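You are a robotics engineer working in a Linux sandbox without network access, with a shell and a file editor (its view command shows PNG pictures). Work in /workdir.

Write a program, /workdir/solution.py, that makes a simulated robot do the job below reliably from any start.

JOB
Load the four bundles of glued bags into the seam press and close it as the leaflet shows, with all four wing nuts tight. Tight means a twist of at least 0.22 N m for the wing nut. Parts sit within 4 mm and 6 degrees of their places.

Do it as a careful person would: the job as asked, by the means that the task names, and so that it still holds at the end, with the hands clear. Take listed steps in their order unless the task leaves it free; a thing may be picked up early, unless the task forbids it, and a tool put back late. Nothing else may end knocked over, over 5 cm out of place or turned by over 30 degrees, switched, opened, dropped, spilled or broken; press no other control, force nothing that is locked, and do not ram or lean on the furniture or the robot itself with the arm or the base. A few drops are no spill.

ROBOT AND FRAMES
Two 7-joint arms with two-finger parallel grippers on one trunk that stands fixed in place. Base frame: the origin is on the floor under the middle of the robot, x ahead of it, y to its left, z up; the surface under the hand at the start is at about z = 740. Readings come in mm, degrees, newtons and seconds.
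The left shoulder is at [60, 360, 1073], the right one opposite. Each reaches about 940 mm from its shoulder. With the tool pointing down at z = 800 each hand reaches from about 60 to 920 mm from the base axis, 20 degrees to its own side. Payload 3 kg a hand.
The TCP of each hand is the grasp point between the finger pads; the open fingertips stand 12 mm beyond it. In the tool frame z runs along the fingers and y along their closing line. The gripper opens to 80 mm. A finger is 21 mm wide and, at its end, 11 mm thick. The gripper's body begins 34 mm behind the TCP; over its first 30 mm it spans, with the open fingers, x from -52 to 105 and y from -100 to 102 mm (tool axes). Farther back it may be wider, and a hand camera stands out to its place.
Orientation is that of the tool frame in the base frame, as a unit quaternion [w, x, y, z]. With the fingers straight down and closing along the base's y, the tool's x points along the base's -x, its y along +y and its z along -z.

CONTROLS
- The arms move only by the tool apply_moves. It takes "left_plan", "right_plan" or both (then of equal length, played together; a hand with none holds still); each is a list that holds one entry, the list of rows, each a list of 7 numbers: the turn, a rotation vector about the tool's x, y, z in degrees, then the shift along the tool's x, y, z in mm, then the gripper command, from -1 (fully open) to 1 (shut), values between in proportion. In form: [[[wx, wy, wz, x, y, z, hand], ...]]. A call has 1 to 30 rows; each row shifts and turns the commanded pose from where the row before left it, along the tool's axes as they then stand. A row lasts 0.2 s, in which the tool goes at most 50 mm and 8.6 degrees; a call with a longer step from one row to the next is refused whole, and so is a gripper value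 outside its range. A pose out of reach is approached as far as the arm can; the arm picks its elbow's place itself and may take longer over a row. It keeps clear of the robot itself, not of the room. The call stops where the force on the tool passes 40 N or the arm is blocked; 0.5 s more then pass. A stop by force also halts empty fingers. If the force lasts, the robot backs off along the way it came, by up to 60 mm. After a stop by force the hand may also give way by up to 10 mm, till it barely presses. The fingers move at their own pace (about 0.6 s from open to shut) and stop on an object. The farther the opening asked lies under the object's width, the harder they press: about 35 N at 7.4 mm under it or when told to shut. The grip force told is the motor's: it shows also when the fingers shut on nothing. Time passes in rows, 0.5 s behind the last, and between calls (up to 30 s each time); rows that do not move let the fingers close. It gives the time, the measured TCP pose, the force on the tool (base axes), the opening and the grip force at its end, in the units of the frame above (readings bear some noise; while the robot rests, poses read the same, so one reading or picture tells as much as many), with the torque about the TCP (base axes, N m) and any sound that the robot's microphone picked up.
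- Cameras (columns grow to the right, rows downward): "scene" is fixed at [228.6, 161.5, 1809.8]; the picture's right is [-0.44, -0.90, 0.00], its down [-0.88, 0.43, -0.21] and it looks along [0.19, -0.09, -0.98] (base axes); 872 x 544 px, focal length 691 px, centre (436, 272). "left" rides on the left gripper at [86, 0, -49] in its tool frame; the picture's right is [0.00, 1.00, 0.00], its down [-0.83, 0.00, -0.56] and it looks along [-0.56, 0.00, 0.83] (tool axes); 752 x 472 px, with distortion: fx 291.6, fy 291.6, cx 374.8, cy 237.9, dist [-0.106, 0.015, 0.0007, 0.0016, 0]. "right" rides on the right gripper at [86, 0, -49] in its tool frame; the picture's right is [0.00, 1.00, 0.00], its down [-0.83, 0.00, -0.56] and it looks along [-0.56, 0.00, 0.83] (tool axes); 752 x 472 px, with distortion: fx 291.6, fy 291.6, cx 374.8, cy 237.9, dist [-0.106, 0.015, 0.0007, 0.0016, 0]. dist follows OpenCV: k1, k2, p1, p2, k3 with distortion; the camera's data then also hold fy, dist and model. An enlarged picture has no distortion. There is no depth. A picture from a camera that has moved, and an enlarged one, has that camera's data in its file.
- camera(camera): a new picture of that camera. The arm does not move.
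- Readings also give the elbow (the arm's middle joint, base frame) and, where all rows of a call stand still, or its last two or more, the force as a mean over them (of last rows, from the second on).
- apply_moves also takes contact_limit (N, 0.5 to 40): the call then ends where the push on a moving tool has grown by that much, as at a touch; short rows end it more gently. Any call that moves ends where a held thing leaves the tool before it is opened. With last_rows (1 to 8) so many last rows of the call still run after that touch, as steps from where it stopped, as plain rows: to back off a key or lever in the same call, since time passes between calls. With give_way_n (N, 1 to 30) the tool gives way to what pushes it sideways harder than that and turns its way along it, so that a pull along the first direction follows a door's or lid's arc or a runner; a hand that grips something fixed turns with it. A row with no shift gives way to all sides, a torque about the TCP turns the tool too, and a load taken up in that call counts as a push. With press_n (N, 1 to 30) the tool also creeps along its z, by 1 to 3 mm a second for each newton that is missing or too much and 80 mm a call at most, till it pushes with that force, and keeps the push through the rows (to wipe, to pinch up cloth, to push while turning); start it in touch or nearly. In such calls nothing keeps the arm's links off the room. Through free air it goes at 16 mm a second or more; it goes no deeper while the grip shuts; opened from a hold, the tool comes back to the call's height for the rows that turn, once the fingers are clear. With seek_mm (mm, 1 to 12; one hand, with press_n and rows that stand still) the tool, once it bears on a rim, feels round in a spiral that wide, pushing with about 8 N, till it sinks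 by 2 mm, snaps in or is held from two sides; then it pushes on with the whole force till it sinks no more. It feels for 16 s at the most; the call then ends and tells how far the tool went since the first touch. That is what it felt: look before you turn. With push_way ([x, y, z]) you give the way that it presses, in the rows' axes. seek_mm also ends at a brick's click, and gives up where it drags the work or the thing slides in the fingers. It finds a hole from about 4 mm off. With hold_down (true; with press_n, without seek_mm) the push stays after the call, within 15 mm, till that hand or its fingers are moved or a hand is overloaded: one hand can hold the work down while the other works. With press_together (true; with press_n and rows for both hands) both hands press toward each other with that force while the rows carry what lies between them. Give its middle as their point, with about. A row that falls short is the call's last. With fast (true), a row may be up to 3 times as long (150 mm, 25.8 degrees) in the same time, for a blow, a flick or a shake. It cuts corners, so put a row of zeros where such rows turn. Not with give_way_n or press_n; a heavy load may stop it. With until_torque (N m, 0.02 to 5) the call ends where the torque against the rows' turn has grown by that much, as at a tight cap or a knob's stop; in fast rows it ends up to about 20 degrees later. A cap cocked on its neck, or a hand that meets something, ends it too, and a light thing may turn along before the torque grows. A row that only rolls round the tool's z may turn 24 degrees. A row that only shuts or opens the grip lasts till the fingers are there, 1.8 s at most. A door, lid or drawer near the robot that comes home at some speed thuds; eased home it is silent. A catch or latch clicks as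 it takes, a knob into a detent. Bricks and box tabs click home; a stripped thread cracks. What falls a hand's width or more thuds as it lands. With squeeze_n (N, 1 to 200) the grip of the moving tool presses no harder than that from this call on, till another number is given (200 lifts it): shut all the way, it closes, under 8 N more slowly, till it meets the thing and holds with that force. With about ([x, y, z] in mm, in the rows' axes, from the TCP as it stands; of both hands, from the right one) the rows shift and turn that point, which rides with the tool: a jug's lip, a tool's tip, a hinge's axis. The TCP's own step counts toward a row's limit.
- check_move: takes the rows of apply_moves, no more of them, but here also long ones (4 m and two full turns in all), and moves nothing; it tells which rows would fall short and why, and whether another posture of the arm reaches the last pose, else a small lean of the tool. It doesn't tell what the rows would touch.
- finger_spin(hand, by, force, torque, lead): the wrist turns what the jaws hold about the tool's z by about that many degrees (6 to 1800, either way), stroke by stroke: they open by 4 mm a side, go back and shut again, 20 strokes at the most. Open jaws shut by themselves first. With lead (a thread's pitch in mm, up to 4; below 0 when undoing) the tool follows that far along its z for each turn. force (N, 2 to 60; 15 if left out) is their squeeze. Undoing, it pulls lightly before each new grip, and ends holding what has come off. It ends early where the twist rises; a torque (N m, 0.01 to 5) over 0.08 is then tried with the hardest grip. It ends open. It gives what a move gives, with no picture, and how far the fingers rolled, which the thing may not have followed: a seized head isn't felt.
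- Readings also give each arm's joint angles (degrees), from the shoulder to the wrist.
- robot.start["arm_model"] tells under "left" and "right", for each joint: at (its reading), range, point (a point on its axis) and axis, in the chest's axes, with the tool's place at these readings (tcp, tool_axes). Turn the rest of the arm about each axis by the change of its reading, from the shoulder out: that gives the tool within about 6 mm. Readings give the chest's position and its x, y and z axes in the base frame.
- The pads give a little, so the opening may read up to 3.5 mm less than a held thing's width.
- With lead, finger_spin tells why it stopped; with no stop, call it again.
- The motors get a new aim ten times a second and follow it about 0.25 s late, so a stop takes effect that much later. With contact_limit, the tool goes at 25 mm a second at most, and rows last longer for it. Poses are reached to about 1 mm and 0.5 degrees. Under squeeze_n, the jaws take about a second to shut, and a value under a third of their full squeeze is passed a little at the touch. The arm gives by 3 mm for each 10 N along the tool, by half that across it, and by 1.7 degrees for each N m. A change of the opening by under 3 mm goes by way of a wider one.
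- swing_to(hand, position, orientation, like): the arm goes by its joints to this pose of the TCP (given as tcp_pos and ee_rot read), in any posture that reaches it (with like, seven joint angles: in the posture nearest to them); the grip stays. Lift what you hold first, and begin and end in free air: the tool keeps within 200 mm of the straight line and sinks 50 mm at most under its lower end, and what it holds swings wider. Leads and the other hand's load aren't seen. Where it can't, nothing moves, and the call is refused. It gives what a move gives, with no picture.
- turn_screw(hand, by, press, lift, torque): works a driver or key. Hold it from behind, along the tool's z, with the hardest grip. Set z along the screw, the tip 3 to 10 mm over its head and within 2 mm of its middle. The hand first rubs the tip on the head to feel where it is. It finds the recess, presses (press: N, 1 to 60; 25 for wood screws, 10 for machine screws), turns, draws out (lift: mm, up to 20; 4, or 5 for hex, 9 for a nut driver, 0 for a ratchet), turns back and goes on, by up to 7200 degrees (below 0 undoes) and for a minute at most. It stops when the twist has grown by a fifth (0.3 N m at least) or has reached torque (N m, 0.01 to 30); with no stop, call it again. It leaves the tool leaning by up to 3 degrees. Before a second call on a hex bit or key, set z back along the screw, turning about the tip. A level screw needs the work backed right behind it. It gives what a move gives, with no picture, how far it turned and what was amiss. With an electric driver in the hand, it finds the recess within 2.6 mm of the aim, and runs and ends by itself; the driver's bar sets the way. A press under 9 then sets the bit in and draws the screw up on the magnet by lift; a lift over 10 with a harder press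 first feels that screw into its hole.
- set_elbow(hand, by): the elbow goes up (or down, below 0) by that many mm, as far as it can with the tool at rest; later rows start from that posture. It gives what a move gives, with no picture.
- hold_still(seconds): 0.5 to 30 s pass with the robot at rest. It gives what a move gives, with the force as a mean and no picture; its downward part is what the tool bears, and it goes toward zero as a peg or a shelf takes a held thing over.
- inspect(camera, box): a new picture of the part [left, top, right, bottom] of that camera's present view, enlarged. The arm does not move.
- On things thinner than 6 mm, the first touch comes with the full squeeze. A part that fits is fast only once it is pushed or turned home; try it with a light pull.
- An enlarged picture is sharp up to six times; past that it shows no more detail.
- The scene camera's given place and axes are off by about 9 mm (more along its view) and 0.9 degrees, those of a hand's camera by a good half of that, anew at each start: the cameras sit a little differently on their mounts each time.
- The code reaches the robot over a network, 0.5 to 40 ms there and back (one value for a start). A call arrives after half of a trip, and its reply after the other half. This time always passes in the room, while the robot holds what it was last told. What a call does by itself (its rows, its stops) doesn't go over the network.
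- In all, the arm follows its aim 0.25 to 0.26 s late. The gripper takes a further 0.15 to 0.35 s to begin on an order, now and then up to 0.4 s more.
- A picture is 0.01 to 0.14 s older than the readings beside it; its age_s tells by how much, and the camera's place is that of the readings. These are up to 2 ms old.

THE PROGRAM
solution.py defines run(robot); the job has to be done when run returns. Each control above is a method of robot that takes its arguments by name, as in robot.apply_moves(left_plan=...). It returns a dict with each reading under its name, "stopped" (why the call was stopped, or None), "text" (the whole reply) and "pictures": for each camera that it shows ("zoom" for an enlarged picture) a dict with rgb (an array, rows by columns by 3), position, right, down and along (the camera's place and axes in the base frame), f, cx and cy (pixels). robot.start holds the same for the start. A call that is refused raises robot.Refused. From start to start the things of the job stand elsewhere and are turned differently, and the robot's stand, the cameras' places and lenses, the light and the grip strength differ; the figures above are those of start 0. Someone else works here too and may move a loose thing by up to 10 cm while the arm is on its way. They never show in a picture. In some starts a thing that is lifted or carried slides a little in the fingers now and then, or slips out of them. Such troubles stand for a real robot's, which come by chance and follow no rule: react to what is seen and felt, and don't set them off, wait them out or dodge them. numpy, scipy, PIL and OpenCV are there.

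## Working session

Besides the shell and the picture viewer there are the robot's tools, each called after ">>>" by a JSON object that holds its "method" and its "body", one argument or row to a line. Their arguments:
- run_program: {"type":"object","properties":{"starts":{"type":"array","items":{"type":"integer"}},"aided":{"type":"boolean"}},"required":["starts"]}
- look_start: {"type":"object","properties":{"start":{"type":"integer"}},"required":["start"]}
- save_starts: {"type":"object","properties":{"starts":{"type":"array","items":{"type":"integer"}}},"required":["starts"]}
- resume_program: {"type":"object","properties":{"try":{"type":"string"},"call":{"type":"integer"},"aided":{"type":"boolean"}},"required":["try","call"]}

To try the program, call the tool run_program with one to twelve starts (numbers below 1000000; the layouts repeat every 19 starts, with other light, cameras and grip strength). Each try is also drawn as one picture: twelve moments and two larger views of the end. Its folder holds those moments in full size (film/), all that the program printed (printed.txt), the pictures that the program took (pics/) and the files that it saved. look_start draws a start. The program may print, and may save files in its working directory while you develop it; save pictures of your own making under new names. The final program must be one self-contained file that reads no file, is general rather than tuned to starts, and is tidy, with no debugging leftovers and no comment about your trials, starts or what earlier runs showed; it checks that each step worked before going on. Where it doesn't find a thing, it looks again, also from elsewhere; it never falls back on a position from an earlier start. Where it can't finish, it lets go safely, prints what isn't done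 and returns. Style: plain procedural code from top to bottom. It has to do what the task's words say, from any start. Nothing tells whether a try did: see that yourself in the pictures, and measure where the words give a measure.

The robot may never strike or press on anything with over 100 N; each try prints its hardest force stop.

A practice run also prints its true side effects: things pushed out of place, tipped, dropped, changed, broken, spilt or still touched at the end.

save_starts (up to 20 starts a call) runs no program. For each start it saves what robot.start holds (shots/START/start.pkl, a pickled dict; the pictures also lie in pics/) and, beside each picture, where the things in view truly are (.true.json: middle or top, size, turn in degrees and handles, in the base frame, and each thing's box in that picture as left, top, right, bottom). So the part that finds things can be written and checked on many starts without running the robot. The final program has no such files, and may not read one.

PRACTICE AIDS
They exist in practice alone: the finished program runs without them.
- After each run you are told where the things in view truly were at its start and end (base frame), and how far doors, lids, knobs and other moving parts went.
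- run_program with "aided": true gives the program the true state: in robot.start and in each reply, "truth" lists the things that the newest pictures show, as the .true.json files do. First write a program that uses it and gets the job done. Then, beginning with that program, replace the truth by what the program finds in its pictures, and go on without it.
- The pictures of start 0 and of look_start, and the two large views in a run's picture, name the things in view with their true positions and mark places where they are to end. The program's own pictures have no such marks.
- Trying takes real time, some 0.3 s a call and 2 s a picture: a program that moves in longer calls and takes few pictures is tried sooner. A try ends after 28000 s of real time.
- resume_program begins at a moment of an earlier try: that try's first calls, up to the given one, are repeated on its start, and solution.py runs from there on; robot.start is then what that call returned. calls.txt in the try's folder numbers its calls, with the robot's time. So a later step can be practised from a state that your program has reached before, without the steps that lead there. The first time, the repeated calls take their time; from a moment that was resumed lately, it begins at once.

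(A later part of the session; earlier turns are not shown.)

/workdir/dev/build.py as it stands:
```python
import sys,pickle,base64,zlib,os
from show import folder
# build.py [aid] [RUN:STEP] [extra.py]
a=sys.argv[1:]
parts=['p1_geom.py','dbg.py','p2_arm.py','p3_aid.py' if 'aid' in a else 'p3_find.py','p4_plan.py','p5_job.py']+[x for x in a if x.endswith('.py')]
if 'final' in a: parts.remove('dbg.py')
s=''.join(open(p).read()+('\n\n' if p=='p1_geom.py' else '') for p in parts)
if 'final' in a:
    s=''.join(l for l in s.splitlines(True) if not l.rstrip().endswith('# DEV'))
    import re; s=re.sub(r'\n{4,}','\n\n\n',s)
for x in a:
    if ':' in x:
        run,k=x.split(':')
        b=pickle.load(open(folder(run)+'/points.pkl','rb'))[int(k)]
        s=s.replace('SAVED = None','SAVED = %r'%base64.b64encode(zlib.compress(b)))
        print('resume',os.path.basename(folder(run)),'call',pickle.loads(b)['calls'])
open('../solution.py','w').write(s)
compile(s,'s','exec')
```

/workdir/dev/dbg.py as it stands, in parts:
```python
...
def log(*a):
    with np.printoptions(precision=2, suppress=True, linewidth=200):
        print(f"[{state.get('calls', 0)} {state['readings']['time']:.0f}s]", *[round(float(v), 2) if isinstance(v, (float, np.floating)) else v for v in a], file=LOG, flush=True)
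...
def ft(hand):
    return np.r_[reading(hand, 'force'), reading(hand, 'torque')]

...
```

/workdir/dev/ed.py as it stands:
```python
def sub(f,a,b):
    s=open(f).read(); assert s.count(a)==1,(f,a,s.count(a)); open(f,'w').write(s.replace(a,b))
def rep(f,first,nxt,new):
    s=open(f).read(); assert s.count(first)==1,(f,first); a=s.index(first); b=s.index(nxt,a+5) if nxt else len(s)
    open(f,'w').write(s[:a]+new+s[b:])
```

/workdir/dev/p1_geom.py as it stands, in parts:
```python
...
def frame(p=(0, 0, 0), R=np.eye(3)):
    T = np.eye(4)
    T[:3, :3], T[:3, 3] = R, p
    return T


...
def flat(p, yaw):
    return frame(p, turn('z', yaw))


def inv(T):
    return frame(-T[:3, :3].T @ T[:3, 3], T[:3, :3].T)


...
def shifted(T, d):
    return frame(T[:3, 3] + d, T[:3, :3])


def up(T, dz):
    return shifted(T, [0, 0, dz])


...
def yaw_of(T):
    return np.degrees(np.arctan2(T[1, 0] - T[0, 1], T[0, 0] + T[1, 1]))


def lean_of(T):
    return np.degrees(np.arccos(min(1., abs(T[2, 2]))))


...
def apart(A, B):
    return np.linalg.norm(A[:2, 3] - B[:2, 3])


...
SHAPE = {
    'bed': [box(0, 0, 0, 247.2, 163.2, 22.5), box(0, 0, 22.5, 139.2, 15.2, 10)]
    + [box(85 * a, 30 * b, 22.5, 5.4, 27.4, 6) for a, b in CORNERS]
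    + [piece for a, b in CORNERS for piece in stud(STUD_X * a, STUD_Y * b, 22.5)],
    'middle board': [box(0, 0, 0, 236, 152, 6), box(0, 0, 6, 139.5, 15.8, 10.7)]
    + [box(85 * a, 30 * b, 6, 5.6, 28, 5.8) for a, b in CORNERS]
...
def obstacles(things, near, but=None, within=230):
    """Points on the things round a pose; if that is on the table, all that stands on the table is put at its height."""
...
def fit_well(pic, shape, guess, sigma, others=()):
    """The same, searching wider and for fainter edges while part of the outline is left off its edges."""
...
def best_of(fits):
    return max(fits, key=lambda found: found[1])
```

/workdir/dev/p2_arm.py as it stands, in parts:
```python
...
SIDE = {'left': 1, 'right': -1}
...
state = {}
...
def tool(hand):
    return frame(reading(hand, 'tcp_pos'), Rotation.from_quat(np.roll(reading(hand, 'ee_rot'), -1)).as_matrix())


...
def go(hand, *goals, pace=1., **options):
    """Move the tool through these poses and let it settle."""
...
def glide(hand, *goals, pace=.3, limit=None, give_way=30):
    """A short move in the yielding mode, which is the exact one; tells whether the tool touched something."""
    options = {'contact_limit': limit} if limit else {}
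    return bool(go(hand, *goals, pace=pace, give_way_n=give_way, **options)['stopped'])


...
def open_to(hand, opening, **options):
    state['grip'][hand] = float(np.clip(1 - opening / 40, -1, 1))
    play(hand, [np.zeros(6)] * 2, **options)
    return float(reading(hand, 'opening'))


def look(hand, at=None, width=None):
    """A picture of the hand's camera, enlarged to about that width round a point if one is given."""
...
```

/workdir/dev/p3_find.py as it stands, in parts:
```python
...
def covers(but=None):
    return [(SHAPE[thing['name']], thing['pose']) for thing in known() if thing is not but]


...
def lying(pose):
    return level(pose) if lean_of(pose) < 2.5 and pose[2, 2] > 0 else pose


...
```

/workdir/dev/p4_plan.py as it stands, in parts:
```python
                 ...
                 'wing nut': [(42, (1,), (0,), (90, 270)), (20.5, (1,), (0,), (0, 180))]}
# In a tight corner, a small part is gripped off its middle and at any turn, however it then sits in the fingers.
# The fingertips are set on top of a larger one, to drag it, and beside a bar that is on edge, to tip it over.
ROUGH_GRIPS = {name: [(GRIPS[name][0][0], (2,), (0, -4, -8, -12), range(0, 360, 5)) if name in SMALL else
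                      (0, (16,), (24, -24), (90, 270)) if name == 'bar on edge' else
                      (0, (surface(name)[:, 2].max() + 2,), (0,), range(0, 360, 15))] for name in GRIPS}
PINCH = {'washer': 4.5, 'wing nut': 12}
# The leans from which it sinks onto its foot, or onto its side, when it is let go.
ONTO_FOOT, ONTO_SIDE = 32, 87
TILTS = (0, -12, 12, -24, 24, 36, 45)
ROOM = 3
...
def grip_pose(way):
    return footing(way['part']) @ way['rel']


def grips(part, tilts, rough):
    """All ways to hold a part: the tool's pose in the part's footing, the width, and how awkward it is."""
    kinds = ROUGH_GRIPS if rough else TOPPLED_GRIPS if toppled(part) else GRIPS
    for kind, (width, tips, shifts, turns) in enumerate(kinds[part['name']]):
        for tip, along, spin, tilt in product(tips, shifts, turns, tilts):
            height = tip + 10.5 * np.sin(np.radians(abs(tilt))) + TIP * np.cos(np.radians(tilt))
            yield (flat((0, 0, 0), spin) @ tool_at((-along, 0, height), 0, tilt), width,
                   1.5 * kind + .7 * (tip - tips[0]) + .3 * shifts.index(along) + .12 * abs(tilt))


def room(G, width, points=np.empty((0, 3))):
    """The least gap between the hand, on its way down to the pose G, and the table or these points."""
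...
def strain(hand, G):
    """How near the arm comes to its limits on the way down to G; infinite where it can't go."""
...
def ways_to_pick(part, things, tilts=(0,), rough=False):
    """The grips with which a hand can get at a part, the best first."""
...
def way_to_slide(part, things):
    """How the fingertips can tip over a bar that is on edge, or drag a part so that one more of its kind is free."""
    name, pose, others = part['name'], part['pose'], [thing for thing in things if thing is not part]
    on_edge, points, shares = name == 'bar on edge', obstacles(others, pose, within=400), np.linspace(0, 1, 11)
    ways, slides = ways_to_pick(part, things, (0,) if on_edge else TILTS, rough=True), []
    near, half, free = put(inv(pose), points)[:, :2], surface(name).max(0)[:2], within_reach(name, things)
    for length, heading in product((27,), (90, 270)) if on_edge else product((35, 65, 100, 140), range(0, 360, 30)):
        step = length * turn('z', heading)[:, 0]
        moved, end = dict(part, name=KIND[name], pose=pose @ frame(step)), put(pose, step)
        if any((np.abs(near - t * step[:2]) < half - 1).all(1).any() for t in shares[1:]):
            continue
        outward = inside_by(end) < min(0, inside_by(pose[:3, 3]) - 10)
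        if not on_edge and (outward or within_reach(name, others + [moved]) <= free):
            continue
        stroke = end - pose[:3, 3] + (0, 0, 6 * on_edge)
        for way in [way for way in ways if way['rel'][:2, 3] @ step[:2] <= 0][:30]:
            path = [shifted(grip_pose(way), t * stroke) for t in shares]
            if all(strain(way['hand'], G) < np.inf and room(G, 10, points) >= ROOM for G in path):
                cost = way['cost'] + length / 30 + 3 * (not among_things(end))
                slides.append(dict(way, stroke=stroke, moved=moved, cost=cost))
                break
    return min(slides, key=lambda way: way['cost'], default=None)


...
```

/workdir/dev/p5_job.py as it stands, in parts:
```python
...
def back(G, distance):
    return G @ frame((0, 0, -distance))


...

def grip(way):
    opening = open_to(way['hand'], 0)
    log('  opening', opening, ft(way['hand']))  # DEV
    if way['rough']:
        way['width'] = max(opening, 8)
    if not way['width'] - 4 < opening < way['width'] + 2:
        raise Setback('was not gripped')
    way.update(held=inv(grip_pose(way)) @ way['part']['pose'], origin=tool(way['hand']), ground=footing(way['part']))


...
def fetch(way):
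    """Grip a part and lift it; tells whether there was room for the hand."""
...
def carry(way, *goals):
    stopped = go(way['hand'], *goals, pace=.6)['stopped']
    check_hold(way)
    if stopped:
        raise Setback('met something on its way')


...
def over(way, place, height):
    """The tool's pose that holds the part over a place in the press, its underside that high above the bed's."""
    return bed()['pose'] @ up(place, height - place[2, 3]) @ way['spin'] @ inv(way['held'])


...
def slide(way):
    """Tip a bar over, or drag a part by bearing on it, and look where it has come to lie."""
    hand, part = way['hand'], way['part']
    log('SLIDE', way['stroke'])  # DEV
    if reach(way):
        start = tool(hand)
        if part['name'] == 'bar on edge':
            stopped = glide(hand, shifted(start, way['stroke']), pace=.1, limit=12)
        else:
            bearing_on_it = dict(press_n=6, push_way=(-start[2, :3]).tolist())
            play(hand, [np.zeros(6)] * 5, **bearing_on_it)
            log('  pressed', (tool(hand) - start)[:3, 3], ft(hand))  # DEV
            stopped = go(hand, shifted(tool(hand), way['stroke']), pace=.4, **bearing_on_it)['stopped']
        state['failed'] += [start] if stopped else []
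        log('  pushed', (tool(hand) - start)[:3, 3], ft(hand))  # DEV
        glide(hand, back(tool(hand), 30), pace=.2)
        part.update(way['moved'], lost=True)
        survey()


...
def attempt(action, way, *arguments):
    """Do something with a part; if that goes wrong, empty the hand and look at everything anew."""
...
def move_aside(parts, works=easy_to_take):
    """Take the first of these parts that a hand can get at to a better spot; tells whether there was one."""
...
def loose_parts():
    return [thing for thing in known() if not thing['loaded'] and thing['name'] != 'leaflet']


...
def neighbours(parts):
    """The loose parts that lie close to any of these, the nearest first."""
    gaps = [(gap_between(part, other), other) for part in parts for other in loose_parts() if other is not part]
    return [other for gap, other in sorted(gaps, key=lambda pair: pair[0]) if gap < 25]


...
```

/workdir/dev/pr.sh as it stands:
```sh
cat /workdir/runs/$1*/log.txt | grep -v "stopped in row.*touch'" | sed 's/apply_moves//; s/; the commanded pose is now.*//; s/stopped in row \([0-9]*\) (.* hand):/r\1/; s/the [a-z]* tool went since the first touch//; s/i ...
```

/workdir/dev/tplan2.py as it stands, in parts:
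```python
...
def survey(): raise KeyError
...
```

```bash
cd /workdir/dev; bash pr.sh 054_start95 170 | grep -v -E "\] (spot|fit|press |survey)" | head -90
```

```text
[180 271s] SLIDE [ 0. -65. 0.]
[180 271s] FETCH bundle right [ 481.99 -155.41 739.02] rel [ 0. 0. 32.] 4.44 0.0 open 10 cost 0.0
[187 281s] gap 20.5
[191 292s] pressed [ 0.6 0.6 -2.1] [-0.4 -1.9 7.4 0.01 0.07 0.02]
[192 294s] pushed [ 0.1 -63.1 -3.5] [0.5 3.3 4.1 0.02 0.05 0.01]
[207 314s] RESULT bundle 35 [ 0. -65. 0.] [ -0.02 -63.21 -0.16] -0.2
[207 314s] RESULT clamp bar 0 [ 35. -80. 0.] [0. 0. 0.] 0.0
[207 314s] RESULT clamp bar 0 [-35. 80. 0.] [0. 0. 0.] 0.0
[207 314s] SLIDE [ 0. -35. 0.]
[207 314s] FETCH top board left [562.78 424.47 740.48] rel [ 0. 0. 46.] -0.31 0.0 open 10 cost 0.0
[213 326s] gap 60.71
[217 336s] pressed [-2.3 0.4 -2.3] [-2.2 -0.2 4.8 -0.02 0.06 -0.02]
[218 338s] * ['r4 the force on the tool passed its limit at 40 N (the readings are from after the stop)
[218 338s] pushed [ -1. -13.2 -1. ] [-0.1 -0.1 1. 0.01 0.02 0. ]
[234 354s] RESULT top board 18 [ 0. -35. 0.] [ 1.17 -3.73 -0.15] 0.07
[234 354s] FETCH clamp bar right [586.7 -11.07 738.6 ] rel [24. 0. 14.5] 29.8 0.0 open 34 cost 0.01
[240 367s] gap 12.0
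[244 377s] opening 23.2 [ 0.1 -0.4 -0.5 0.03 0.02 -0.04]
[274 407s] RESULT clamp bar False [ 545.3 -220.51 739.33] 0.0
[274 407s] FETCH clamp bar right [582.02 99.09 738.1 ] rel [24. 0. 14.5] 91.56 0.0 open 34 cost 0.48
[280 422s] gap 12.01
[284 433s] opening 23.5 [-1.6 -1.7 2.4 -0.02 0.24 0.02]
[312 464s] RESULT bar on edge False [ 524.23 -218.67 739.11] 0.0
[312 464s] SLIDE [ 0.11 -35. 0. ]
[312 464s] FETCH bundle right [ 480.32 -219.53 739.53] rel [ 0. 0. 32.] -3.31 0.0 open 10 cost 4.17
[318 482s] gap 14.5
[322 492s] pressed [ 0.5 -1.5 -0.6] [-1.6 -0.8 5. 0.04 0.06 0.05]
[323 494s] pushed [ 0.5 -34.3 -0.9] [-0.3 1.6 4.6 0.06 0.06 -0.02]
[339 514s] RESULT bar on edge False [ 524.27 -217.67 739.13] 0.0
[339 514s] SLIDE [34.95 1.81 0. ]
[339 514s] FETCH clamp bar right [ 544.12 -220.19 739. ] rel [ 0. 0. 29.88] -58.14 36.0 open 8.48 cost 5.91
[345 532s] gap 8.61
[349 542s] pressed [ 0.4 -0.1 -0.4] [-0.2 -0.5 6.6 -0.12 0.08 -0.03]
[350 544s] pushed [32.7 2.4 -2.1] [-1.4 0.7 5.4 0.01 0.02 0. ]
[370 565s] RESULT bar on edge False [ 523.57 -217.87 739.04] 0.0
[370 565s] SHIFT to [604. -99.69 764. ] 0.0 part lean 0.0
[370 565s] FETCH bundle right [ 480.36 -253.36 740.42] rel [-64. 0. 24.] 39.49 0.0 open 63.3 cost 1.65
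[376 580s] gap 7.25
[380 590s] opening 54.1 [ 0.7 0.1 -1. 0.03 -0.03 0.02]
[385 604s] left 4.2
[388 608s] RESULT bar on edge False [ 524.66 -217.7 738.99] 0.0
[388 608s] SLIDE [26.94 1.85 6. ]
[388 608s] FETCH bar on edge right [ 524.66 -217.7 738.99] rel [ 0. 24. 28.] -58.76 0.0 open 10 cost 0.98
[393 618s] gap 33.0
[397 629s] pushed [27.2 1.1 6.7] [-0.3 0.3 -1.3 0. -0.03 0.02]
[421 652s] RESULT bar on edge False [ 538.49 -217.81 739.51] 0.0
real 445 MB 171 cpu 68
Not done: 3 x bundle to put in, 1 x middle board to put in, 1 x top board to put in, 2 x clamp bar to put in, 4 x washer to put in, 4 x wing nut to put in, 4 x wing nut t
```

```bash
cd /workdir/dev; export OMP_NUM_THREADS=1; python show.py 54.95 213 215 >/dev/null; grep -E "^\[21[3-9] " /workdir/runs/054_start95/log.txt | cut -c1-420; grep -l "PUSH" /workdir/runs/*/log.txt | while read f; do echo $f; grep -A12 "PUSH" $f | grep -E "PUSH|FETCH|pushed" | cut -c1-130 | head -8; grep RESULT $f | cut -c1-100 | tail -3; done | head -70
```

```text
[213 326s]     fit left top board [ 3.79  1.66 -0.71 -0.03 -0.05  0.35] 0.98
[213 326s]   gap 60.71
[215 331s]     fit left top board [-0.36  0.35 -0.21  0.05  0.    0.03] 0.84
[217 336s]   pressed [-2.3  0.4 -2.3] [-2.2  -0.2   4.8  -0.02  0.06 -0.02]
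[218 338s]     * apply_moves ['stopped in row 4 (left hand): the force on the tool passed its limit at 40 N (the readings are from after the stop); the commanded pose is now the measured one']
[218 338s]   pushed [ -1.  -13.2  -1. ] [-0.1  -0.1   1.    0.01  0.02  0.  ]
/workdir/runs/044_start70/log.txt
[244 386s] PUSH [  4.17 106.92   0.  ]
[244 386s] FETCH bundle right [ 494.09 -319.84  739.78] rel [-98.   0.  16.] 50.42 0.0 open 10 cost 2.04
[255 411s]   pushed [  5.3 105.8   0.5] [ 0.1   0.6  -0.8  -0.04  0.03  0.01]
/workdir/runs/046_start57/log.txt
[330 488s] PUSH [-26.82  -3.14   6.  ]
[330 488s] FETCH bar on edge right [ 653.27 -183.75  740.62] rel [  0. -24.  28.] -54.51 0.0 open 10 cost 0.46
[338 508s]   pushed [-28.7  -1.8   5.9] [-0.4   0.3   0.1   0.   -0.01  0.01]
[219 243s] RESULT clamp bar False [ 636.37 -183.33  739.65] 0.0
[330 488s] RESULT bar on edge False [ 653.27 -183.75  740.62] 0.0
[363 530s] RESULT clamp bar False [ 632.75 -183.15  739.05] 0.0
/workdir/runs/048_start87/log.txt
[247 368s] PUSH [-4.85 46.75  0.  ]
[247 368s] FETCH bundle right [ 572.41 -204.14  741.47] rel [-98.   0.  16.] 44.55 0.0 open 10 cost 0.83
[258 390s]   pushed [-5.5 45.9  1.7] [ 1.2  -0.6   0.3   0.02  0.02  0.04]
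[442 695s] PUSH [-26.74   3.75   6.  ]
[442 695s] FETCH bar on edge left [636.59 107.76 738.15] rel [  0. -24.  28.] 60.08 0.0 open 10 cost 0.49
[452 717s]   pushed [-26.4   4.5   6.4] [ 0.5   0.3   1.1   0.01 -0.02  0.  ]
```

View /workdir/pics/a.png

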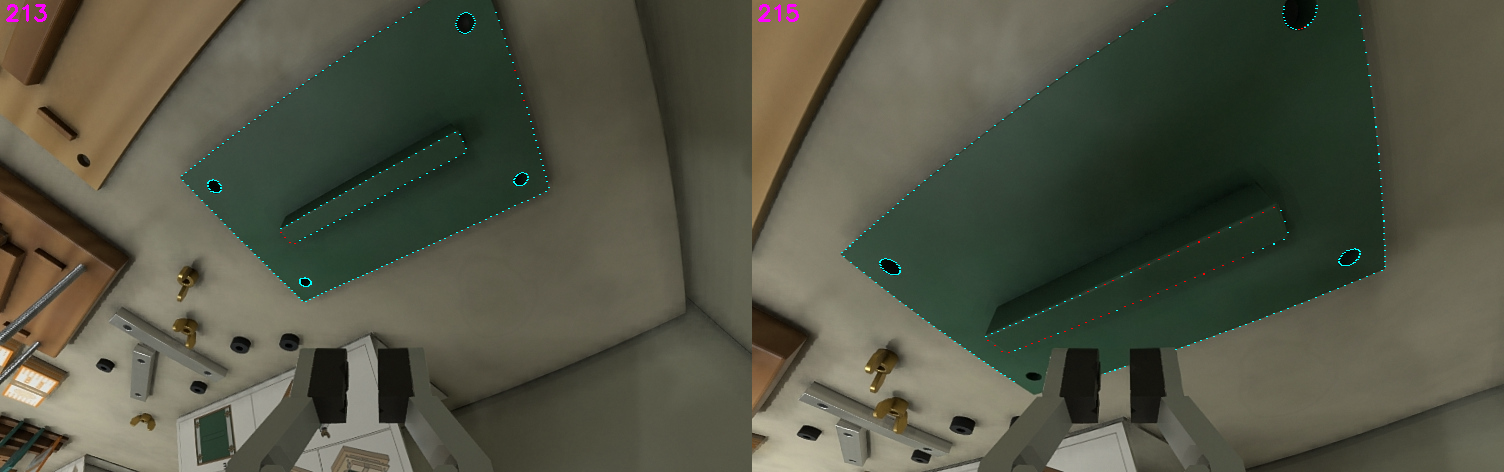

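```bash
cd /workdir/dev; export OMP_NUM_THREADS=1; grep -o "PUSH [a-z ]*" s2.txt | sort | uniq -c; python - <<'E'
from ed import *
s=open('p4_plan.py').read()
a=s.index("# In a tight corner"); b=s.index("PINCH = {")
s=s[:a]+"""# In a tight corner, a small part is gripped off its middle and at any turn, however it then sits in the fingers.
# The fingertips are set on top of a bundle or a bar to drag it, and beside a bar that is on edge to tip it over.
ROUGH_GRIPS = {'washer': [(22, (2,), (0, -4, -8, -12), range(0, 360, 5))],
               'wing nut': [(42, (2,), (0, -4, -8, -12), range(0, 360, 5))],
               'bundle': [(0, (20,), (0,), range(0, 360, 15))],
               'clamp bar': [(0, (14,), (0,), range(0, 360, 15))],
               'bar on edge': [(0, (19,), (24, -24), (90, 270))]}
"""+s[b:]
s=s.replace("enumerate(kinds[part['name']])","enumerate(kinds.get(part['name'], []))")
s=s.replace("product((27,), (90, 270))","product((32,), (90, 270))").replace("(0, 0, 6 * on_edge)","(0, 0, 5 * on_edge)")
open('p4_plan.py','w').write(s)
sub('p5_job.py',"pace=.4, **bearing_on_it)","pace=.25, **bearing_on_it)")
E
cat > x18.py <<'E'

def do_job():
    bar = min(loose_parts(), key=lambda p: apart(p['pose'], frame((586, -10, 0))))
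    for part, stroke, tilt in ((bar, (0, -60, 0), 24), (bar, (0, 55, 0), 36), (bar, (0, -55, 0), -24)):
        stroke = np.array(stroke, float); before = part['pose']
        points = obstacles(state['things'], part['pose'], part, 400)
        ways = [w for w in ways_to_pick(part, state['things'], (tilt,), rough=True)
                if all(strain(w['hand'], G) < np.inf and room(G, 10, points) >= ROOM for G in [shifted(grip_pose(w), t * stroke) for t in np.linspace(0, 1, 9)])]
        if ways:
            attempt(slide, dict(ways[0], stroke=stroke, moved=dict(part, pose=shifted(part['pose'], stroke))))
        log('RESULT', part['name'], len(ways), stroke, (part['pose'] - before)[:3, 3], yaw_of(part['pose']) - yaw_of(before))
    for trial, (out, high) in enumerate(((5, 25), (5, 22), (4, 25), (6, 28), (5, 25), (4, 20))):
        bars = [p for p in loose_parts() if p['name'] == 'clamp bar']
        part = min(bars, key=lambda p: p['pose'][1, 3])
        for _ in range(2):
            ways = [w for w in ways_to_pick(part, state['things']) if w['hand'] == 'right']
            if not ways: move_aside([part])
        if not ways: break
        way = ways[0]
        fetch(way)
        base = max((p for p in loose_parts() if p['name'] == 'bundle'), key=lambda p: p['pose'][0, 3])
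        side = np.sign(base['pose'][0, 1])
        G = min((base['pose'] @ flat((0, side * (27.3 + out), 18 + high), s) @ inv(way['held']) for s in (0, 180)), key=lambda G: strain('right', G))
        carry(way, up(G, 110), G)
        open_to('right', 80)
        go('right', up(G, 100))
        part['lost'] = True
        survey()
        log('RESULT drop', part['name'], part['lost'], part['pose'][:3, 3], lean_of(part['pose']))
        for _ in range(4):
            if part['name'] != 'bar on edge': break
            move_aside([part]) or move_aside(neighbours([part]))
            log('RESULT', part['name'], part['lost'], part['pose'][:3, 3], lean_of(part['pose']))
E
python build.py 51.95:1 x18.py
```

```text
resume 051_start95 call 179
```

>>> {"method": "resume_program", "body": {
  "try": "051_start95",
  "call": 179
}}

```text
start 95: the program ran to its end; ended at 1132 s after 441 calls; force stops 1, the hardest at 40 N; side effects: none; picture: runs/055_start95/film.png
truly, at the start (base frame, mm): press bed middle [400.0, 74.0, 794.0], turned -89.0 degrees; glued sleeve bundle middle [327.0, -224.0, 749.0], turned 99.0 degrees; glued sleeve bundle middle [410.0, -185.0, 749.0], turned -90.0 degrees; thin middle board middle [352.0, 367.0, 748.0], turned -91.0 degrees; glued sleeve bundle middle [482.0, -154.0, 749.0], turned -90.0 degrees; glued sleeve bundle middle [576.0, -181.0, 749.0], turned -90.0 degrees; green top board middle [562.0, 428.0, 756.0], turned -98.0 degrees; clamp bar middle [513.0, 90.0, 746.0], turned 0.0 degrees; clamp bar middle [586.0, -10.0, 746.0], turned 21.0 degrees; thick washer middle [655.0, 36.0, 744.0], turned -62.0 degrees; thick washer middle [630.0, 179.0, 744.0], turned -171.0 degrees; thick washer middle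 [289.0, -89.0, 744.0], turned -67.0 degrees; thick washer middle [662.0, 231.0, 744.0], turned 87.0 degrees; wing nut middle [531.0, 228.0, 751.0], turned 117.0 degrees; wing nut middle [572.0, 157.0, 751.0], turned 147.0 degrees; wing nut middle [269.0, 88.0, 751.0], turned 80.0 degrees
truly, at the end (base frame, mm): press bed middle [400.0, 74.0, 794.0], turned -89.0 degrees; glued sleeve bundle middle [327.0, -224.0, 749.0], turned 99.0 degrees; glued sleeve bundle middle [410.0, -185.0, 749.0], turned -90.0 degrees; thin middle board middle [352.0, 367.0, 748.0], turned -91.0 degrees; glued sleeve bundle middle [483.0, -155.0, 749.0], turned -90.0 degrees; glued sleeve bundle middle [363.0, 73.0, 773.0], turned -89.0 degrees; green top board middle [562.0, 428.0, 756.0], turned -98.0 degrees; clamp bar middle [580.0, 99.0, 746.0], turned 90.0 degrees; clamp bar middle [538.0, -155.0, 746.0], turned -1.0 degrees; thick washer middle [655.0, 36.0, 744.0], turned -62.0 degrees; thick washer middle [630.0, 179.0, 744.0], turned -171.0 degrees; thick washer middle [541.0, -39.0, 744.0], turned -67.0 degrees; thick washer middle [662.0, 231.0, 744.0], turned 87.0 degrees; wing nut middle [531.0, 228.0, 751.0], turned 117.0 degrees; wing nut middle [572.0, 157.0, 751.0], turned 147.0 degrees; wing nut middle [299.0, 22.0, 751.0], turned 76.0 degrees
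real 1028 MB 179 cpu 372
Not done: 3 x bundle to put in, 1 x middle board to put in, 1 x top board to put in, 2 x clamp bar to put in, 4 x washer to put in, 4 x wing nut to put in, 4 x wing nut to tighten.
```

```bash
cd /workdir/dev; bash pr.sh 055_start95 170 | grep -v -E "\] (spot|fit|press |survey|gap|opening|left)" | head -90
```

```text
[180 271s] SLIDE [ 0. -60. 0.]
[180 271s] FETCH clamp bar right [585.69 -10.51 738.98] rel [ 0. 0. 29.23] 1.85 24.0 open 10 cost 2.88
[191 292s] pressed [ 1. 1. -0.8] [-2.2 -1.3 7.6 0.02 0.02 0.01]
[192 294s] pushed [ 0.7 -57.9 -2.1] [ 0. 3.8 6.4 0.07 -0.01 0.03]
[211 313s] RESULT clamp bar 14 [ 0. -60. 0.] [ 1.79 -52.06 -0.08] -0.14
[211 313s] SLIDE [ 0. 55. 0.]
[211 313s] FETCH clamp bar right [587.48 -62.57 738.9 ] rel [ 0. 0. 29.88] 20.92 36.0 open 9.85 cost 4.32
[221 336s] pressed [ 0.2 0.3 -0.2] [-3.1 -0.9 6.2 -0.03 0.06 0.02]
[222 338s] pushed [ 1.6 55.9 1.3] [-0.1 -4. 7.2 -0.05 -0.02 -0.01]
[238 357s] RESULT clamp bar 3 [ 0. 55. 0.] [ 0.17 53.38 -0.24] 0.2
[238 357s] SLIDE [ 0. -55. 0.]
[238 357s] FETCH clamp bar right [587.65 -9.19 738.66] rel [ 0. 0. 29.23] 1.91 24.0 open 10 cost 2.88
[248 379s] pressed [ 0.9 0.2 -1.5] [-0.2 -0.2 4.9 -0.03 0.03 -0.01]
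[249 382s] pushed [ 0.6 -53.9 -1.4] [-0.2 2.6 6.8 -0.01 -0.04 -0.01]
[267 402s] RESULT clamp bar 8 [ 0. -55. 0.] [ -0.52 -55.01 -0.73] -0.02
[267 402s] FETCH clamp bar right [587.13 -64.2 737.93] rel [ 0. 0. 14.5] 36.21 0.0 open 32.86 cost 2.01
[299 452s] RESULT drop clamp bar False [ 547.84 -158.1 737.92] 0.0
[299 452s] FETCH clamp bar right [ 547.84 -158.1 737.92] rel [24. 0. 19.5] 19.19 0.0 open 32.0 cost 4.1
[339 501s] RESULT drop clamp bar False [ 540.41 -154.38 738.12] 0.0
[339 501s] FETCH clamp bar right [ 540.41 -154.38 738.12] rel [-24. 0. 17.] 24.89 0.0 open 29.5 cost 5.09
[372 549s] RESULT drop clamp bar False [ 559.48 -154.01 738.73] 0.0
[372 549s] FETCH clamp bar right [ 559.48 -154.01 738.73] rel [24. 0. 14.5] 22.22 0.0 open 34 cost 0.0
[421 657s] RESULT drop bar on edge False [ 448.66 -157.19 740.23] 0.0
[421 657s] SLIDE [ -0.04 -35. 0. ]
[421 657s] FETCH bundle right [ 481.49 -154.97 740.14] rel [ 0. 0. 32.] 4.0 0.0 open 10 cost 1.17
[431 684s] pressed [-0.7 -1.3 -1. ] [-1.6 -0.7 5.1 -0.09 0.04 -0.01]
[432 685s] * ['r3 the force on the tool passed its limit at 40 N (the readings are from after the stop)
[432 685s] pushed [-0.9 -5.3 -1. ] [-0.5 -0.8 2.4 -0.04 0. -0.06]
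[523 982s] RESULT bar on edge False [ 524.98 -152.67 739.2 ] 0.0
[523 982s] SLIDE [31.97 1.3 5. ]
[523 982s] FETCH bar on edge right [ 524.98 -152.67 739.2 ] rel [ 0. 24. 31.] -67.75 0.0 open 9.0 cost 1.36
[533 1007s] pushed [31.4 1.2 4.2] [ 0.3 0.1 0. -0.01 -0.01 0.01]
[551 1028s] RESULT clamp bar False [ 540.83 -152.62 738.66] 0.0
[551 1028s] FETCH clamp bar right [ 540.83 -152.62 738.66] rel [-24. 0. 17.] 26.31 0.0 open 29.5 cost 5.09
[584 1075s] RESULT drop clamp bar False [ 541.13 -157.79 738.43] 0.0
[584 1075s] FETCH clamp bar right [ 541.13 -157.79 738.43] rel [24. 0. 17.] 20.81 0.0 open 29.5 cost 4.79
[616 1121s] RESULT drop clamp bar False [ 536.73 -154.64 739. ] 0.0
real 1028 MB 179 cpu 372
Not done: 3 x bundle to put in, 1 x middle board to put in, 1 x top board to put in, 2 x clamp bar to put in, 4 x washer to put in, 4 x wing nut to put in, 4 x wing nut t
```

```bash
cd /workdir/dev; export OMP_NUM_THREADS=1; bash pr.sh 055_start95 150 | awk -F'[[ ]' '$2>=383 && $2<=523' | cut -c1-150 | head -100; python show.py 55.95 427 429 >/dev/null
```

```text
[393 591s] press left [ 0.05 1.6 -0.19 0.13 0.07 -0.05] 0.88
[396 591s] spot clamp bar [0.38] [ 517.19 -151.81 785.47] 0.18
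[397 591s] spot bundle [1.0] [ 480.57 -154.28 740.34] 0.32
[398 591s] spot clamp bar [0.57] [ 523.54 -137.38 739.69] 0.04
[399 591s] spot clamp bar [0.15] [490.25 35.46 739.72] 0.05
[400 591s] spot clamp bar [0.17] [489.69 35.56 739.53] 0.07
[401 591s] spot clamp bar [0.13] [489.63 9.16 740.93] 0.07
[402 591s] spot clamp bar [0.21] [491.71 92.81 739.89] 0.03
[404 591s] spot bar on edge [0.83] [ 447.45 -177.13 739.91] 0.15
[405 591s] spot clamp bar [0.32] [524.88 -66.12 797.23] 0.15
[405 591s] spot clamp bar [0.38, 0.52, 0.62, 0.61, 0.56, 0.57, 0.58] [507.25 -34.88 869.09] 40.8
[406 591s] spot clamp bar [0.31] [523.39 -43.75 819.62] 0.05
[406 591s] spot clamp bar [0.4, 0.68, 0.67, 0.68, 0.59, 0.66, 0.51] [508.14 -41.59 857.07] 39.83
[407 591s] spot clamp bar [0.42] [522.65 -73.58 783.09] 0.22
[407 591s] spot clamp bar [0.42, 0.57, 0.57, 0.55, 0.49, 0.6, 0.6] [507.04 -34.4 868.28] 41.9
[407 591s] survey left {'clamp bar': 1} 0
[413 657s] spot clamp bar [0.45] [ 517.45 -153.18 785.66] 0.09
[414 657s] spot clamp bar [0.12] [ 368.17 -226.64 739.53] 0.02
[415 657s] spot clamp bar [0.61] [ 555.8 -520.08 740.02] 0.15
[416 657s] spot clamp bar [0.29] [495.15 31.9 739.57] 0.02
[417 657s] spot clamp bar [0.29] [495.17 31.96 739.53] 0.0
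[418 657s] spot clamp bar [0.27] [495.54 2.91 740.38] 0.03
[420 657s] spot bar on edge [0.7] [ 514.12 -152.33 740.03] 0.03
[421 657s] spot bar on edge [0.89] [ 448.66 -157.19 740.23] 0.09
[421 657s] survey right {} 0
[421 657s] RESULT drop bar on edge False [ 448.66 -157.19 740.23] 0.0
[421 657s] SLIDE [ -0.04 -35. 0. ]
[421 657s] FETCH bundle right [ 481.49 -154.97 740.14] rel [ 0. 0. 32.] 4.0 0.0 open 10 cost 1.17
[427 674s] press right [ 0.77 -1.4 0.24 0.01 -0.03 -0.13] 0.91
[427 674s] fit right bar on edge [-0.13 1.12 0.03 -0. 0. 0.01] 0.83
[427 674s] fit right bundle [ 0.47 0.85 -0.34 -0. 0.04 -0.1 ] 1.0
[427 674s] fit right bundle [ 0.72 0.66 -0.76 0. 0.07 -0.02] 1.0
[427 674s] gap 11.15
[429 679s] fit right bundle [ 0.47 -0.55 -1.23 0.01 0. 0.07] 0.98
[431 684s] pressed [-0.7 -1.3 -1. ] [-1.6 -0.7 5.1 -0.09 0.04 -0.01]
[432 685s] * ['r3 the force on the tool passed its limit at 40 N (the readings are from after the stop)
[432 685s] pushed [-0.9 -5.3 -1. ] [-0.5 -0.8 2.4 -0.04 0. -0.06]
[440 698s] press left [ 0.11 0.75 -0.13 0.12 0.02 0.19] 0.87
[443 698s] spot bar on edge [0.7] [ 447.84 -157.27 740.2 ] 0.28
[444 698s] spot bundle [0.53] [ 482.05 -192. 741.02] 0.57
[445 698s] spot bundle [1.0] [ 409.28 -184.69 739.62] 0.19
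[446 698s] spot clamp bar [0.38] [531.31 -96.43 741.2 ] 0.06
[447 698s] spot clamp bar [0.18] [490.72 43.9 738.93] 0.05
[448 698s] spot clamp bar [0.13] [491.6 71.3 740.78] 0.02
[449 698s] spot clamp bar [0.18] [492.48 42.85 739.79] 0.06
[450 698s] spot clamp bar [0.2] [491.41 94.84 740.32] 0.04
[451 698s] spot bundle [1.0] [ 481.8 -154.75 739.78] 0.23
[453 698s] spot bar on edge [0.86] [ 515.51 -153.89 738.96] 0.66
[454 698s] spot bar on edge [0.75] [ 447.82 -167.34 739.68] 0.37
[455 698s] spot bar on edge [0.16] [313.78 -88.01 740.11] 0.07
[456 698s] spot clamp bar [0.54] [ 521.36 -146.52 738.97] 0.06
[456 698s] spot clamp bar [0.59, 0.57, 0.62, 0.55, 0.55, 0.56, 0.63] [ 520.55 -111.8 761.85] 12.24
[457 698s] spot clamp bar [0.57] [ 520.44 -127.5 768.06] 0.05
[457 698s] spot clamp bar [0.57, 0.59, 0.56, 0.59, 0.62, 0.57, 0.52] [516.66 -97.14 768.24] 32.13
[458 698s] spot clamp bar [0.56] [516.06 -91.74 812.66] 0.08
[458 698s] spot clamp bar [0.57, 0.62, 0.62, 0.68, 0.65, 0.56, 0.67] [510.61 -56.8 828.77] 38.83
[460 698s] spot bundle [1.0] [ 481.74 -154.43 740.18] 0.24
[460 698s] survey left {'clamp bar': 1} 0
[466 771s] spot clamp bar [0.22] [ 369.24 -221.12 740.1 ] 0.08
[467 771s] spot clamp bar [0.53] [ 557.15 -519.8 739.26] 0.09
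[468 771s] spot clamp bar [0.51] [ 521.76 -154.17 739.91] 0.02
[469 771s] spot clamp bar [0.3] [495.89 32.35 739.84] 0.02
[471 771s] spot bar on edge [0.6] [ 449.34 -180.07 739.7 ] 0.11
[472 771s] spot bar on edge [0.27] [ 357.26 -127.8 737.34] 0.27
[473 771s] spot bar on edge [0.19] [ 310.47 -141.29 739.39] 0.09
[474 771s] spot clamp bar [0.53] [ 521.5 -162.52 781.28] 0.06
[474 771s] spot clamp bar [0.54, 0.56, 0.53, 0.56, 0.57, 0.56, 0.59] [ 511.91 -163.42 831.81] 40.86
[475 771s] spot clamp bar [0.44] [ 521.16 -165.86 795.73] 0.03
[475 771s] spot clamp bar [0.56, 0.59, 0.53, 0.47, 0.56, 0.57, 0.56] [ 518.38 -156.46 806.85] 29.26
[476 771s] spot clamp bar [0.52] [ 520.81 -155.96 810.81] 0.02
[476 771s] spot clamp bar [0.53, 0.57, 0.45, 0.55, 0.57, 0.57, 0.58] [ 516.73 -159.55 759.93] 30.79
[476 771s] survey right {'clamp bar': 1} 0
[484 844s] spot bar on edge [0.58] [ 444.66 -157.33 740.13] 0.3
[485 844s] spot clamp bar [0.54] [ 523.41 -151.6 737.36] 0.14
[487 844s] spot bar on edge [0.57] [ 444.58 -157.33 739.58] 0.14
[488 844s] spot clamp bar [0.5] [ 508.01 -113.57 795.41] 0.07
[488 844s] spot clamp bar [0.5, 0.61, 0.62, 0.57, 0.53, 0.59, 0.62] [ 523.83 -141.75 762.96] 31.31
[489 844s] spot clamp bar [0.64] [ 420.72 -141.89 811.12] 0.33
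[489 844s] spot clamp bar [0.63, 0.61, 0.55, 0.47, 0.55, 0.61, 0.54] [ 420.68 -142.54 811.74] 1.03
[490 844s] spot clamp bar [0.66] [ 401.04 -122.45 838.37] 0.02
[490 844s] spot clamp bar [0.69, 0.57, 0.59, 0.61, 0.59, 0.61, 0.62] [ 401.05 -121.35 837.88] 2.0
[490 844s] survey left {'clamp bar': 1} 0
[498 920s] spot bar on edge [0.51] [ 445.02 -157.37 740.06] 0.28
[499 920s] spot clamp bar [0.57] [ 522.9 -154.79 739.76] 0.13
[500 920s] spot clamp bar [0.58] [ 522.9 -154.8 739.76] 0.13
[501 920s] spot clamp bar [0.32] [ 367.86 -222.37 739.97] 0.02
[503 920s] spot bar on edge [0.61] [ 442.41 -154.49 739.37] 0.12
[504 920s] spot bar on edge [0.88] [ 513.52 -155.04 739.31] 0.08
[505 920s] spot clamp bar [0.57] [ 522.87 -154.71 739.75] 0.13
[505 920s] spot clamp bar [0.57, 0.56, 0.58, 0.59, 0.57, 0.58, 0.62] [ 508.77 -150.54 783.31] 28.26
[506 920s] spot clamp bar [0.47] [ 492.17 -130.26 835.73] 0.13
[506 920s] spot clamp bar [0.53, 0.67, 0.63, 0.64, 0.58, 0.69, 0.68] [ 517.2 -151.1 777.42] 32.27
[507 920s] spot clamp bar [0.3] [ 365.86 -214.98 754.11] 0.11
[507 920s] spot clamp bar [0.31, 0.32, 0.33, 0.37, 0.36, 0.37, 0.34] [ 364.04 -191.8 802.5 ] 26.65
[507 920s] survey right {'clamp bar': 1} 0
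[515 982s] spot bar on edge [0.46] [ 450.88 -157.43 739.8 ] 0.33
[516 982s] spot clamp bar [0.57] [ 525.96 -145.2 739.87] 0.13
[517 982s] spot clamp bar [0.36] [527.84 -96.24 741.63] 0.05
[518 982s] spot clamp bar [0.22] [491.59 50.21 739.52] 0.04
[519 982s] spot clamp bar [0.54] [ 525.94 -145.24 739.76] 0.06
```

View /workdir/pics/a.png

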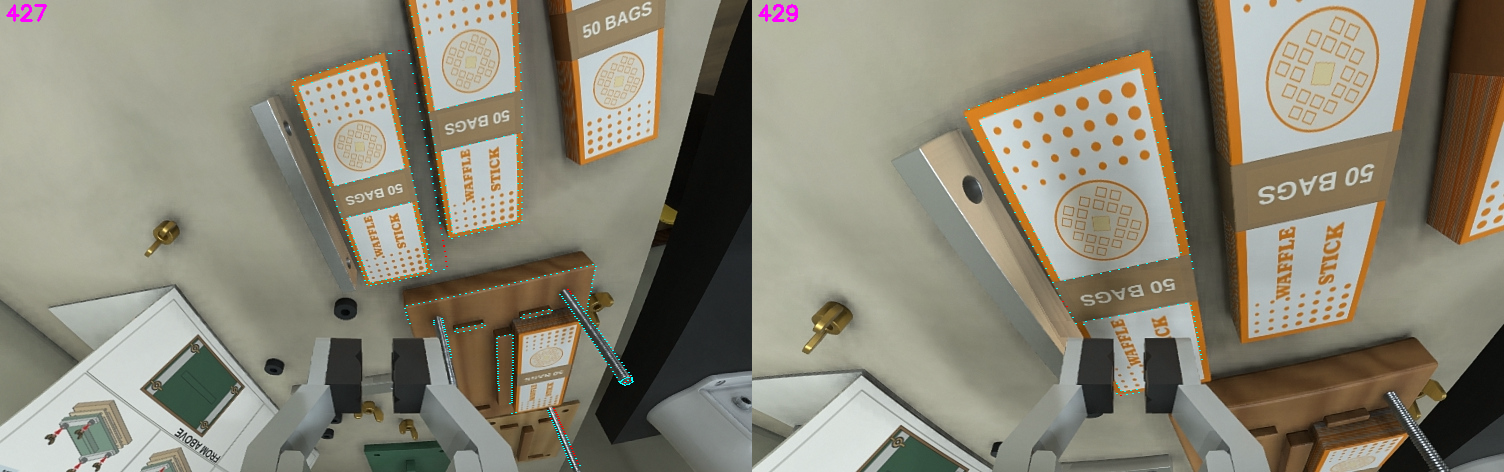

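```bash
cd /workdir/dev; export OMP_NUM_THREADS=1; python - <<'E'
s=open('p5_job.py').read()
a=s.index("        start = tool(hand)\n        if part['name'] == 'bar on edge':"); b=s.index("        log('  pushed'")
s=s[:a]+"""        start = tool(hand)
        if part['name'] != 'bar on edge' and glide(hand, up(start, -8), pace=.03, limit=3):
            glide(hand, up(tool(hand), -2), pace=.03)
        log('  pressed', (tool(hand) - start)[:3, 3], ft(hand))  # DEV
        if glide(hand, shifted(tool(hand), way['stroke']), pace=.1, limit=12):
            state['failed'].append(start)
"""+s[b:]
open('p5_job.py','w').write(s)
E
cat > x18.py <<'E'

def survey():
    part = [p for p in state['things'] if p['lost']][0]
    hand = min(SIDE, key=lambda h: tool(h)[2, 3])
    go(hand, back(tool(hand), 100))
    pic = look(hand)
    part['pose'] = lying(best_of(fit_well(pic, SHAPE[part['name']], shifted(part['pose'], -k * state['stroke']), [4, 4, 1.5, .3, .3, 5], covers()) for k in (0, .15, .3, .6, 1))[0])
    part['lost'] = False

def do_job():
    bar = min(loose_parts(), key=lambda p: apart(p['pose'], frame((586, -10, 0))))
    bundle = min(loose_parts(), key=lambda p: apart(p['pose'], frame((482, -154, 0))))
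    for part, stroke, tilt in ((bundle, (0, -65, 0), 0), (bundle, (35, 0, 0), 0), (bundle, (0, -35, 0), 0), (bar, (0, -60, 0), 24), (bar, (0, 55, 0), 36), (bar, (0, -75, 0), 0), (bar, (40, 0, 0), 24), (bar, (-40, 0, 0), 24), (bundle, (0, -35, 0), 0)):
        stroke = state['stroke'] = np.array(stroke, float); before = part['pose']
        points = obstacles(state['things'], part['pose'], part, 400)
        ways = [w for w in ways_to_pick(part, state['things'], (tilt,), rough=True)
                if all(strain(w['hand'], G) < np.inf and room(G, 10, points) >= ROOM for G in [shifted(grip_pose(w), t * stroke) for t in np.linspace(0, 1, 9)])]
        if ways:
            attempt(slide, dict(ways[0], stroke=stroke, moved=dict(part, pose=shifted(part['pose'], stroke))))
        log('RESULT', part['name'], tilt, len(ways), stroke, (part['pose'] - before)[:3, 3], yaw_of(part['pose']) - yaw_of(before))
E
python build.py 51.95:1 x18.py
```

```text
resume 051_start95 call 179
```

>>> {"method": "resume_program", "body": {
  "try": "051_start95",
  "call": 179
}}

```text
start 95: the program ran to its end; ended at 523 s after 136 calls; force stops 0; side effects: none; picture: runs/056_start95/film.png
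truly, at the start (base frame, mm): press bed middle [400.0, 74.0, 794.0], turned -89.0 degrees; glued sleeve bundle middle [327.0, -224.0, 749.0], turned 99.0 degrees; glued sleeve bundle middle [410.0, -185.0, 749.0], turned -90.0 degrees; thin middle board middle [352.0, 367.0, 748.0], turned -91.0 degrees; glued sleeve bundle middle [482.0, -154.0, 749.0], turned -90.0 degrees; glued sleeve bundle middle [576.0, -181.0, 749.0], turned -90.0 degrees; green top board middle [562.0, 428.0, 756.0], turned -98.0 degrees; clamp bar middle [513.0, 90.0, 746.0], turned 0.0 degrees; clamp bar middle [586.0, -10.0, 746.0], turned 21.0 degrees; thick washer middle [655.0, 36.0, 744.0], turned -62.0 degrees; thick washer middle [630.0, 179.0, 744.0], turned -171.0 degrees; thick washer middle [289.0, -89.0, 744.0], turned -67.0 degrees; thick washer middle [662.0, 231.0, 744.0], turned 87.0 degrees; wing nut middle [531.0, 228.0, 751.0], turned 117.0 degrees; wing nut middle [572.0, 157.0, 751.0], turned 147.0 degrees; wing nut middle [269.0, 88.0, 751.0], turned 80.0 degrees
truly, at the end (base frame, mm): press bed middle [400.0, 74.0, 794.0], turned -89.0 degrees; glued sleeve bundle middle [327.0, -224.0, 749.0], turned 99.0 degrees; glued sleeve bundle middle [410.0, -185.0, 749.0], turned -90.0 degrees; thin middle board middle [352.0, 367.0, 748.0], turned -91.0 degrees; glued sleeve bundle middle [515.0, -281.0, 749.0], turned -86.0 degrees; glued sleeve bundle middle [363.0, 73.0, 773.0], turned -89.0 degrees; green top board middle [562.0, 428.0, 756.0], turned -98.0 degrees; clamp bar middle [580.0, 99.0, 746.0], turned 90.0 degrees; clamp bar middle [581.0, -106.0, 746.0], turned 17.0 degrees; thick washer middle [655.0, 36.0, 744.0], turned -62.0 degrees; thick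 washer middle [630.0, 179.0, 744.0], turned -171.0 degrees; thick washer middle [538.0, -40.0, 744.0], turned -66.0 degrees; thick washer middle [662.0, 231.0, 744.0], turned 87.0 degrees; wing nut middle [531.0, 228.0, 751.0], turned 117.0 degrees; wing nut middle [572.0, 157.0, 751.0], turned 147.0 degrees; wing nut middle [299.0, 22.0, 751.0], turned 76.0 degrees
real 193 MB 138 cpu 19
Not done: 3 x bundle to put in, 1 x middle board to put in, 1 x top board to put in, 2 x clamp bar to put in, 4 x washer to put in, 4 x wing nut to put in, 4 x wing nut to tighten.
```

```bash
cd /workdir/dev; bash pr.sh 056_start95 170 | grep -v -E "\] (spot|fit|press |survey|gap|opening|left|FETCH|SLIDE)" | head -90
```

```text
[192 293s] pressed [ 0.9 1.5 -1.4] [-1.6 -0.9 5.1 -0.06 0.1 0.02]
[193 297s] pushed [ 0.3 -64.4 -1.9] [-0.6 1.9 5.6 -0.02 0.09 -0.01]
[196 301s] RESULT bundle 0 35 [ 0. -65. 0.] [ 0.01 -62.97 0.37] -0.29
[206 320s] pressed [ 0.1 0. -0.5] [-1.9 -1.2 5.8 0.02 0.1 0.02]
[207 322s] pushed [34.6 -0.9 0.2] [-3.1 0. 6.6 0.06 0.05 0.03]
[210 327s] RESULT bundle 0 36 [35. 0. 0.] [34.26 1.91 -0.09] 4.14
[220 345s] pressed [ 0.8 -0.6 -0.7] [-1.7 -0.6 4.9 -0.02 0.05 0. ]
[221 348s] pushed [ -0.5 -34.3 -1.5] [0.2 2.6 5.4 0.01 0.02 0.01]
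[224 352s] RESULT bundle 0 34 [ 0. -35. 0.] [ -1.14 -29.68 0.54] 0.05
[234 372s] pressed [-0.1 0. 0. ] [-1.1 -1.3 4.6 -0.02 0.03 0.01]
[235 376s] pushed [ -1. -58.7 0.6] [-0.8 2.5 5.3 0.04 0.02 0.01]
[238 380s] RESULT clamp bar 24 14 [ 0. -60. 0.] [ 1.17 -46.89 0. ] -0.03
[248 398s] pressed [ 1.1 -1.9 -1.6] [-1.8 -1.7 5.9 -0.01 0. 0.01]
[249 400s] pushed [-0.3 21.6 0.2] [-0.8 1.3 2.2 0.03 0.02 -0.02]
[252 404s] RESULT clamp bar 36 3 [ 0. 55. 0.] [ 0.56 15.77 -0.78] 0.1
[264 428s] pressed [-0.7 1. -1.6] [-1. 2. 3.8 0.01 0.04 0.04]
[265 433s] pushed [ -1.3 -75.2 -1.4] [ 0.8 1.2 5.1 -0.01 0. 0.01]
[268 437s] RESULT clamp bar 0 34 [ 0. -75. 0.] [ 0.77 -63.76 -0. ] 0.37
[278 455s] pressed [-0.6 0. -2.3] [-1.6 0.7 4.3 0. 0.02 -0.02]
[279 458s] pushed [37.9 -0.4 -2.9] [-2. -0.1 6.6 0.01 0.06 0.01]
[282 462s] RESULT clamp bar 24 8 [40. 0. 0.] [25.69 0.89 1.02] -0.9
[292 481s] pressed [ 0.6 -0.6 -2.5] [-0.7 2. 3.9 0.03 0.01 0.01]
[293 484s] pushed [-38.8 0.5 -2.8] [ 1.6 0. 4.9 0. -0.07 -0.03]
[296 488s] RESULT clamp bar 24 6 [-40. 0. 0.] [-32.32 -0.99 -0.02] -3.35
[308 511s] pressed [ 0.3 -0.8 -2. ] [-1.4 -1.4 5.2 0.02 -0.05 0. ]
[309 514s] pushed [ 1.3 -36.1 -2.4] [ 0.6 1. 5.6 0. -0.08 -0.01]
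[312 518s] RESULT bundle 0 18 [ 0. -35. 0.] [ -0.31 -34.01 -0.56] -0.17
real 193 MB 138 cpu 19
Not done: 3 x bundle to put in, 1 x middle board to put in, 1 x top board to put in, 2 x clamp bar to put in, 4 x washer to put in, 4 x wing nut to put in, 4 x wing nut t
```

```bash
cd /workdir/dev; export OMP_NUM_THREADS=1; (timeout 330 python tplan3.py . 100 220 big > s2.txt 2>&1 &); timeout 330 python tplan2.py . 133 160 > plan_new2.txt 2>&1; grep -c ok s2.txt plan_new2.txt; grep -h -E "FAIL|PUSH| R\]|Error" s2.txt plan_new2.txt | cut -c1-260; python build.py final; python lint.py; wc -l ../solution.py
```

```text
s2.txt:120
plan_new2.txt:24
199 ok 2 <bundle to [280, 124] gap 7 > [PUSH bundle [280, 124]>[289, 188] t12] [bundle [291, 188]>[320, 220] t24] b
unused top {'run'}
no doc: ['grip', 'run']
1854 ../solution.py
```

```bash
cd /workdir/dev; python - <<'E'
from ed import *
sub('p5_job.py',"def grip(way):\n",'def grip(way):\n    """Shut the fingers on a part, and check by their opening that they hold it."""\n')
E
mkdir -p old/057; cp p*.py old/057/; python build.py
```

```text
(no output)
```

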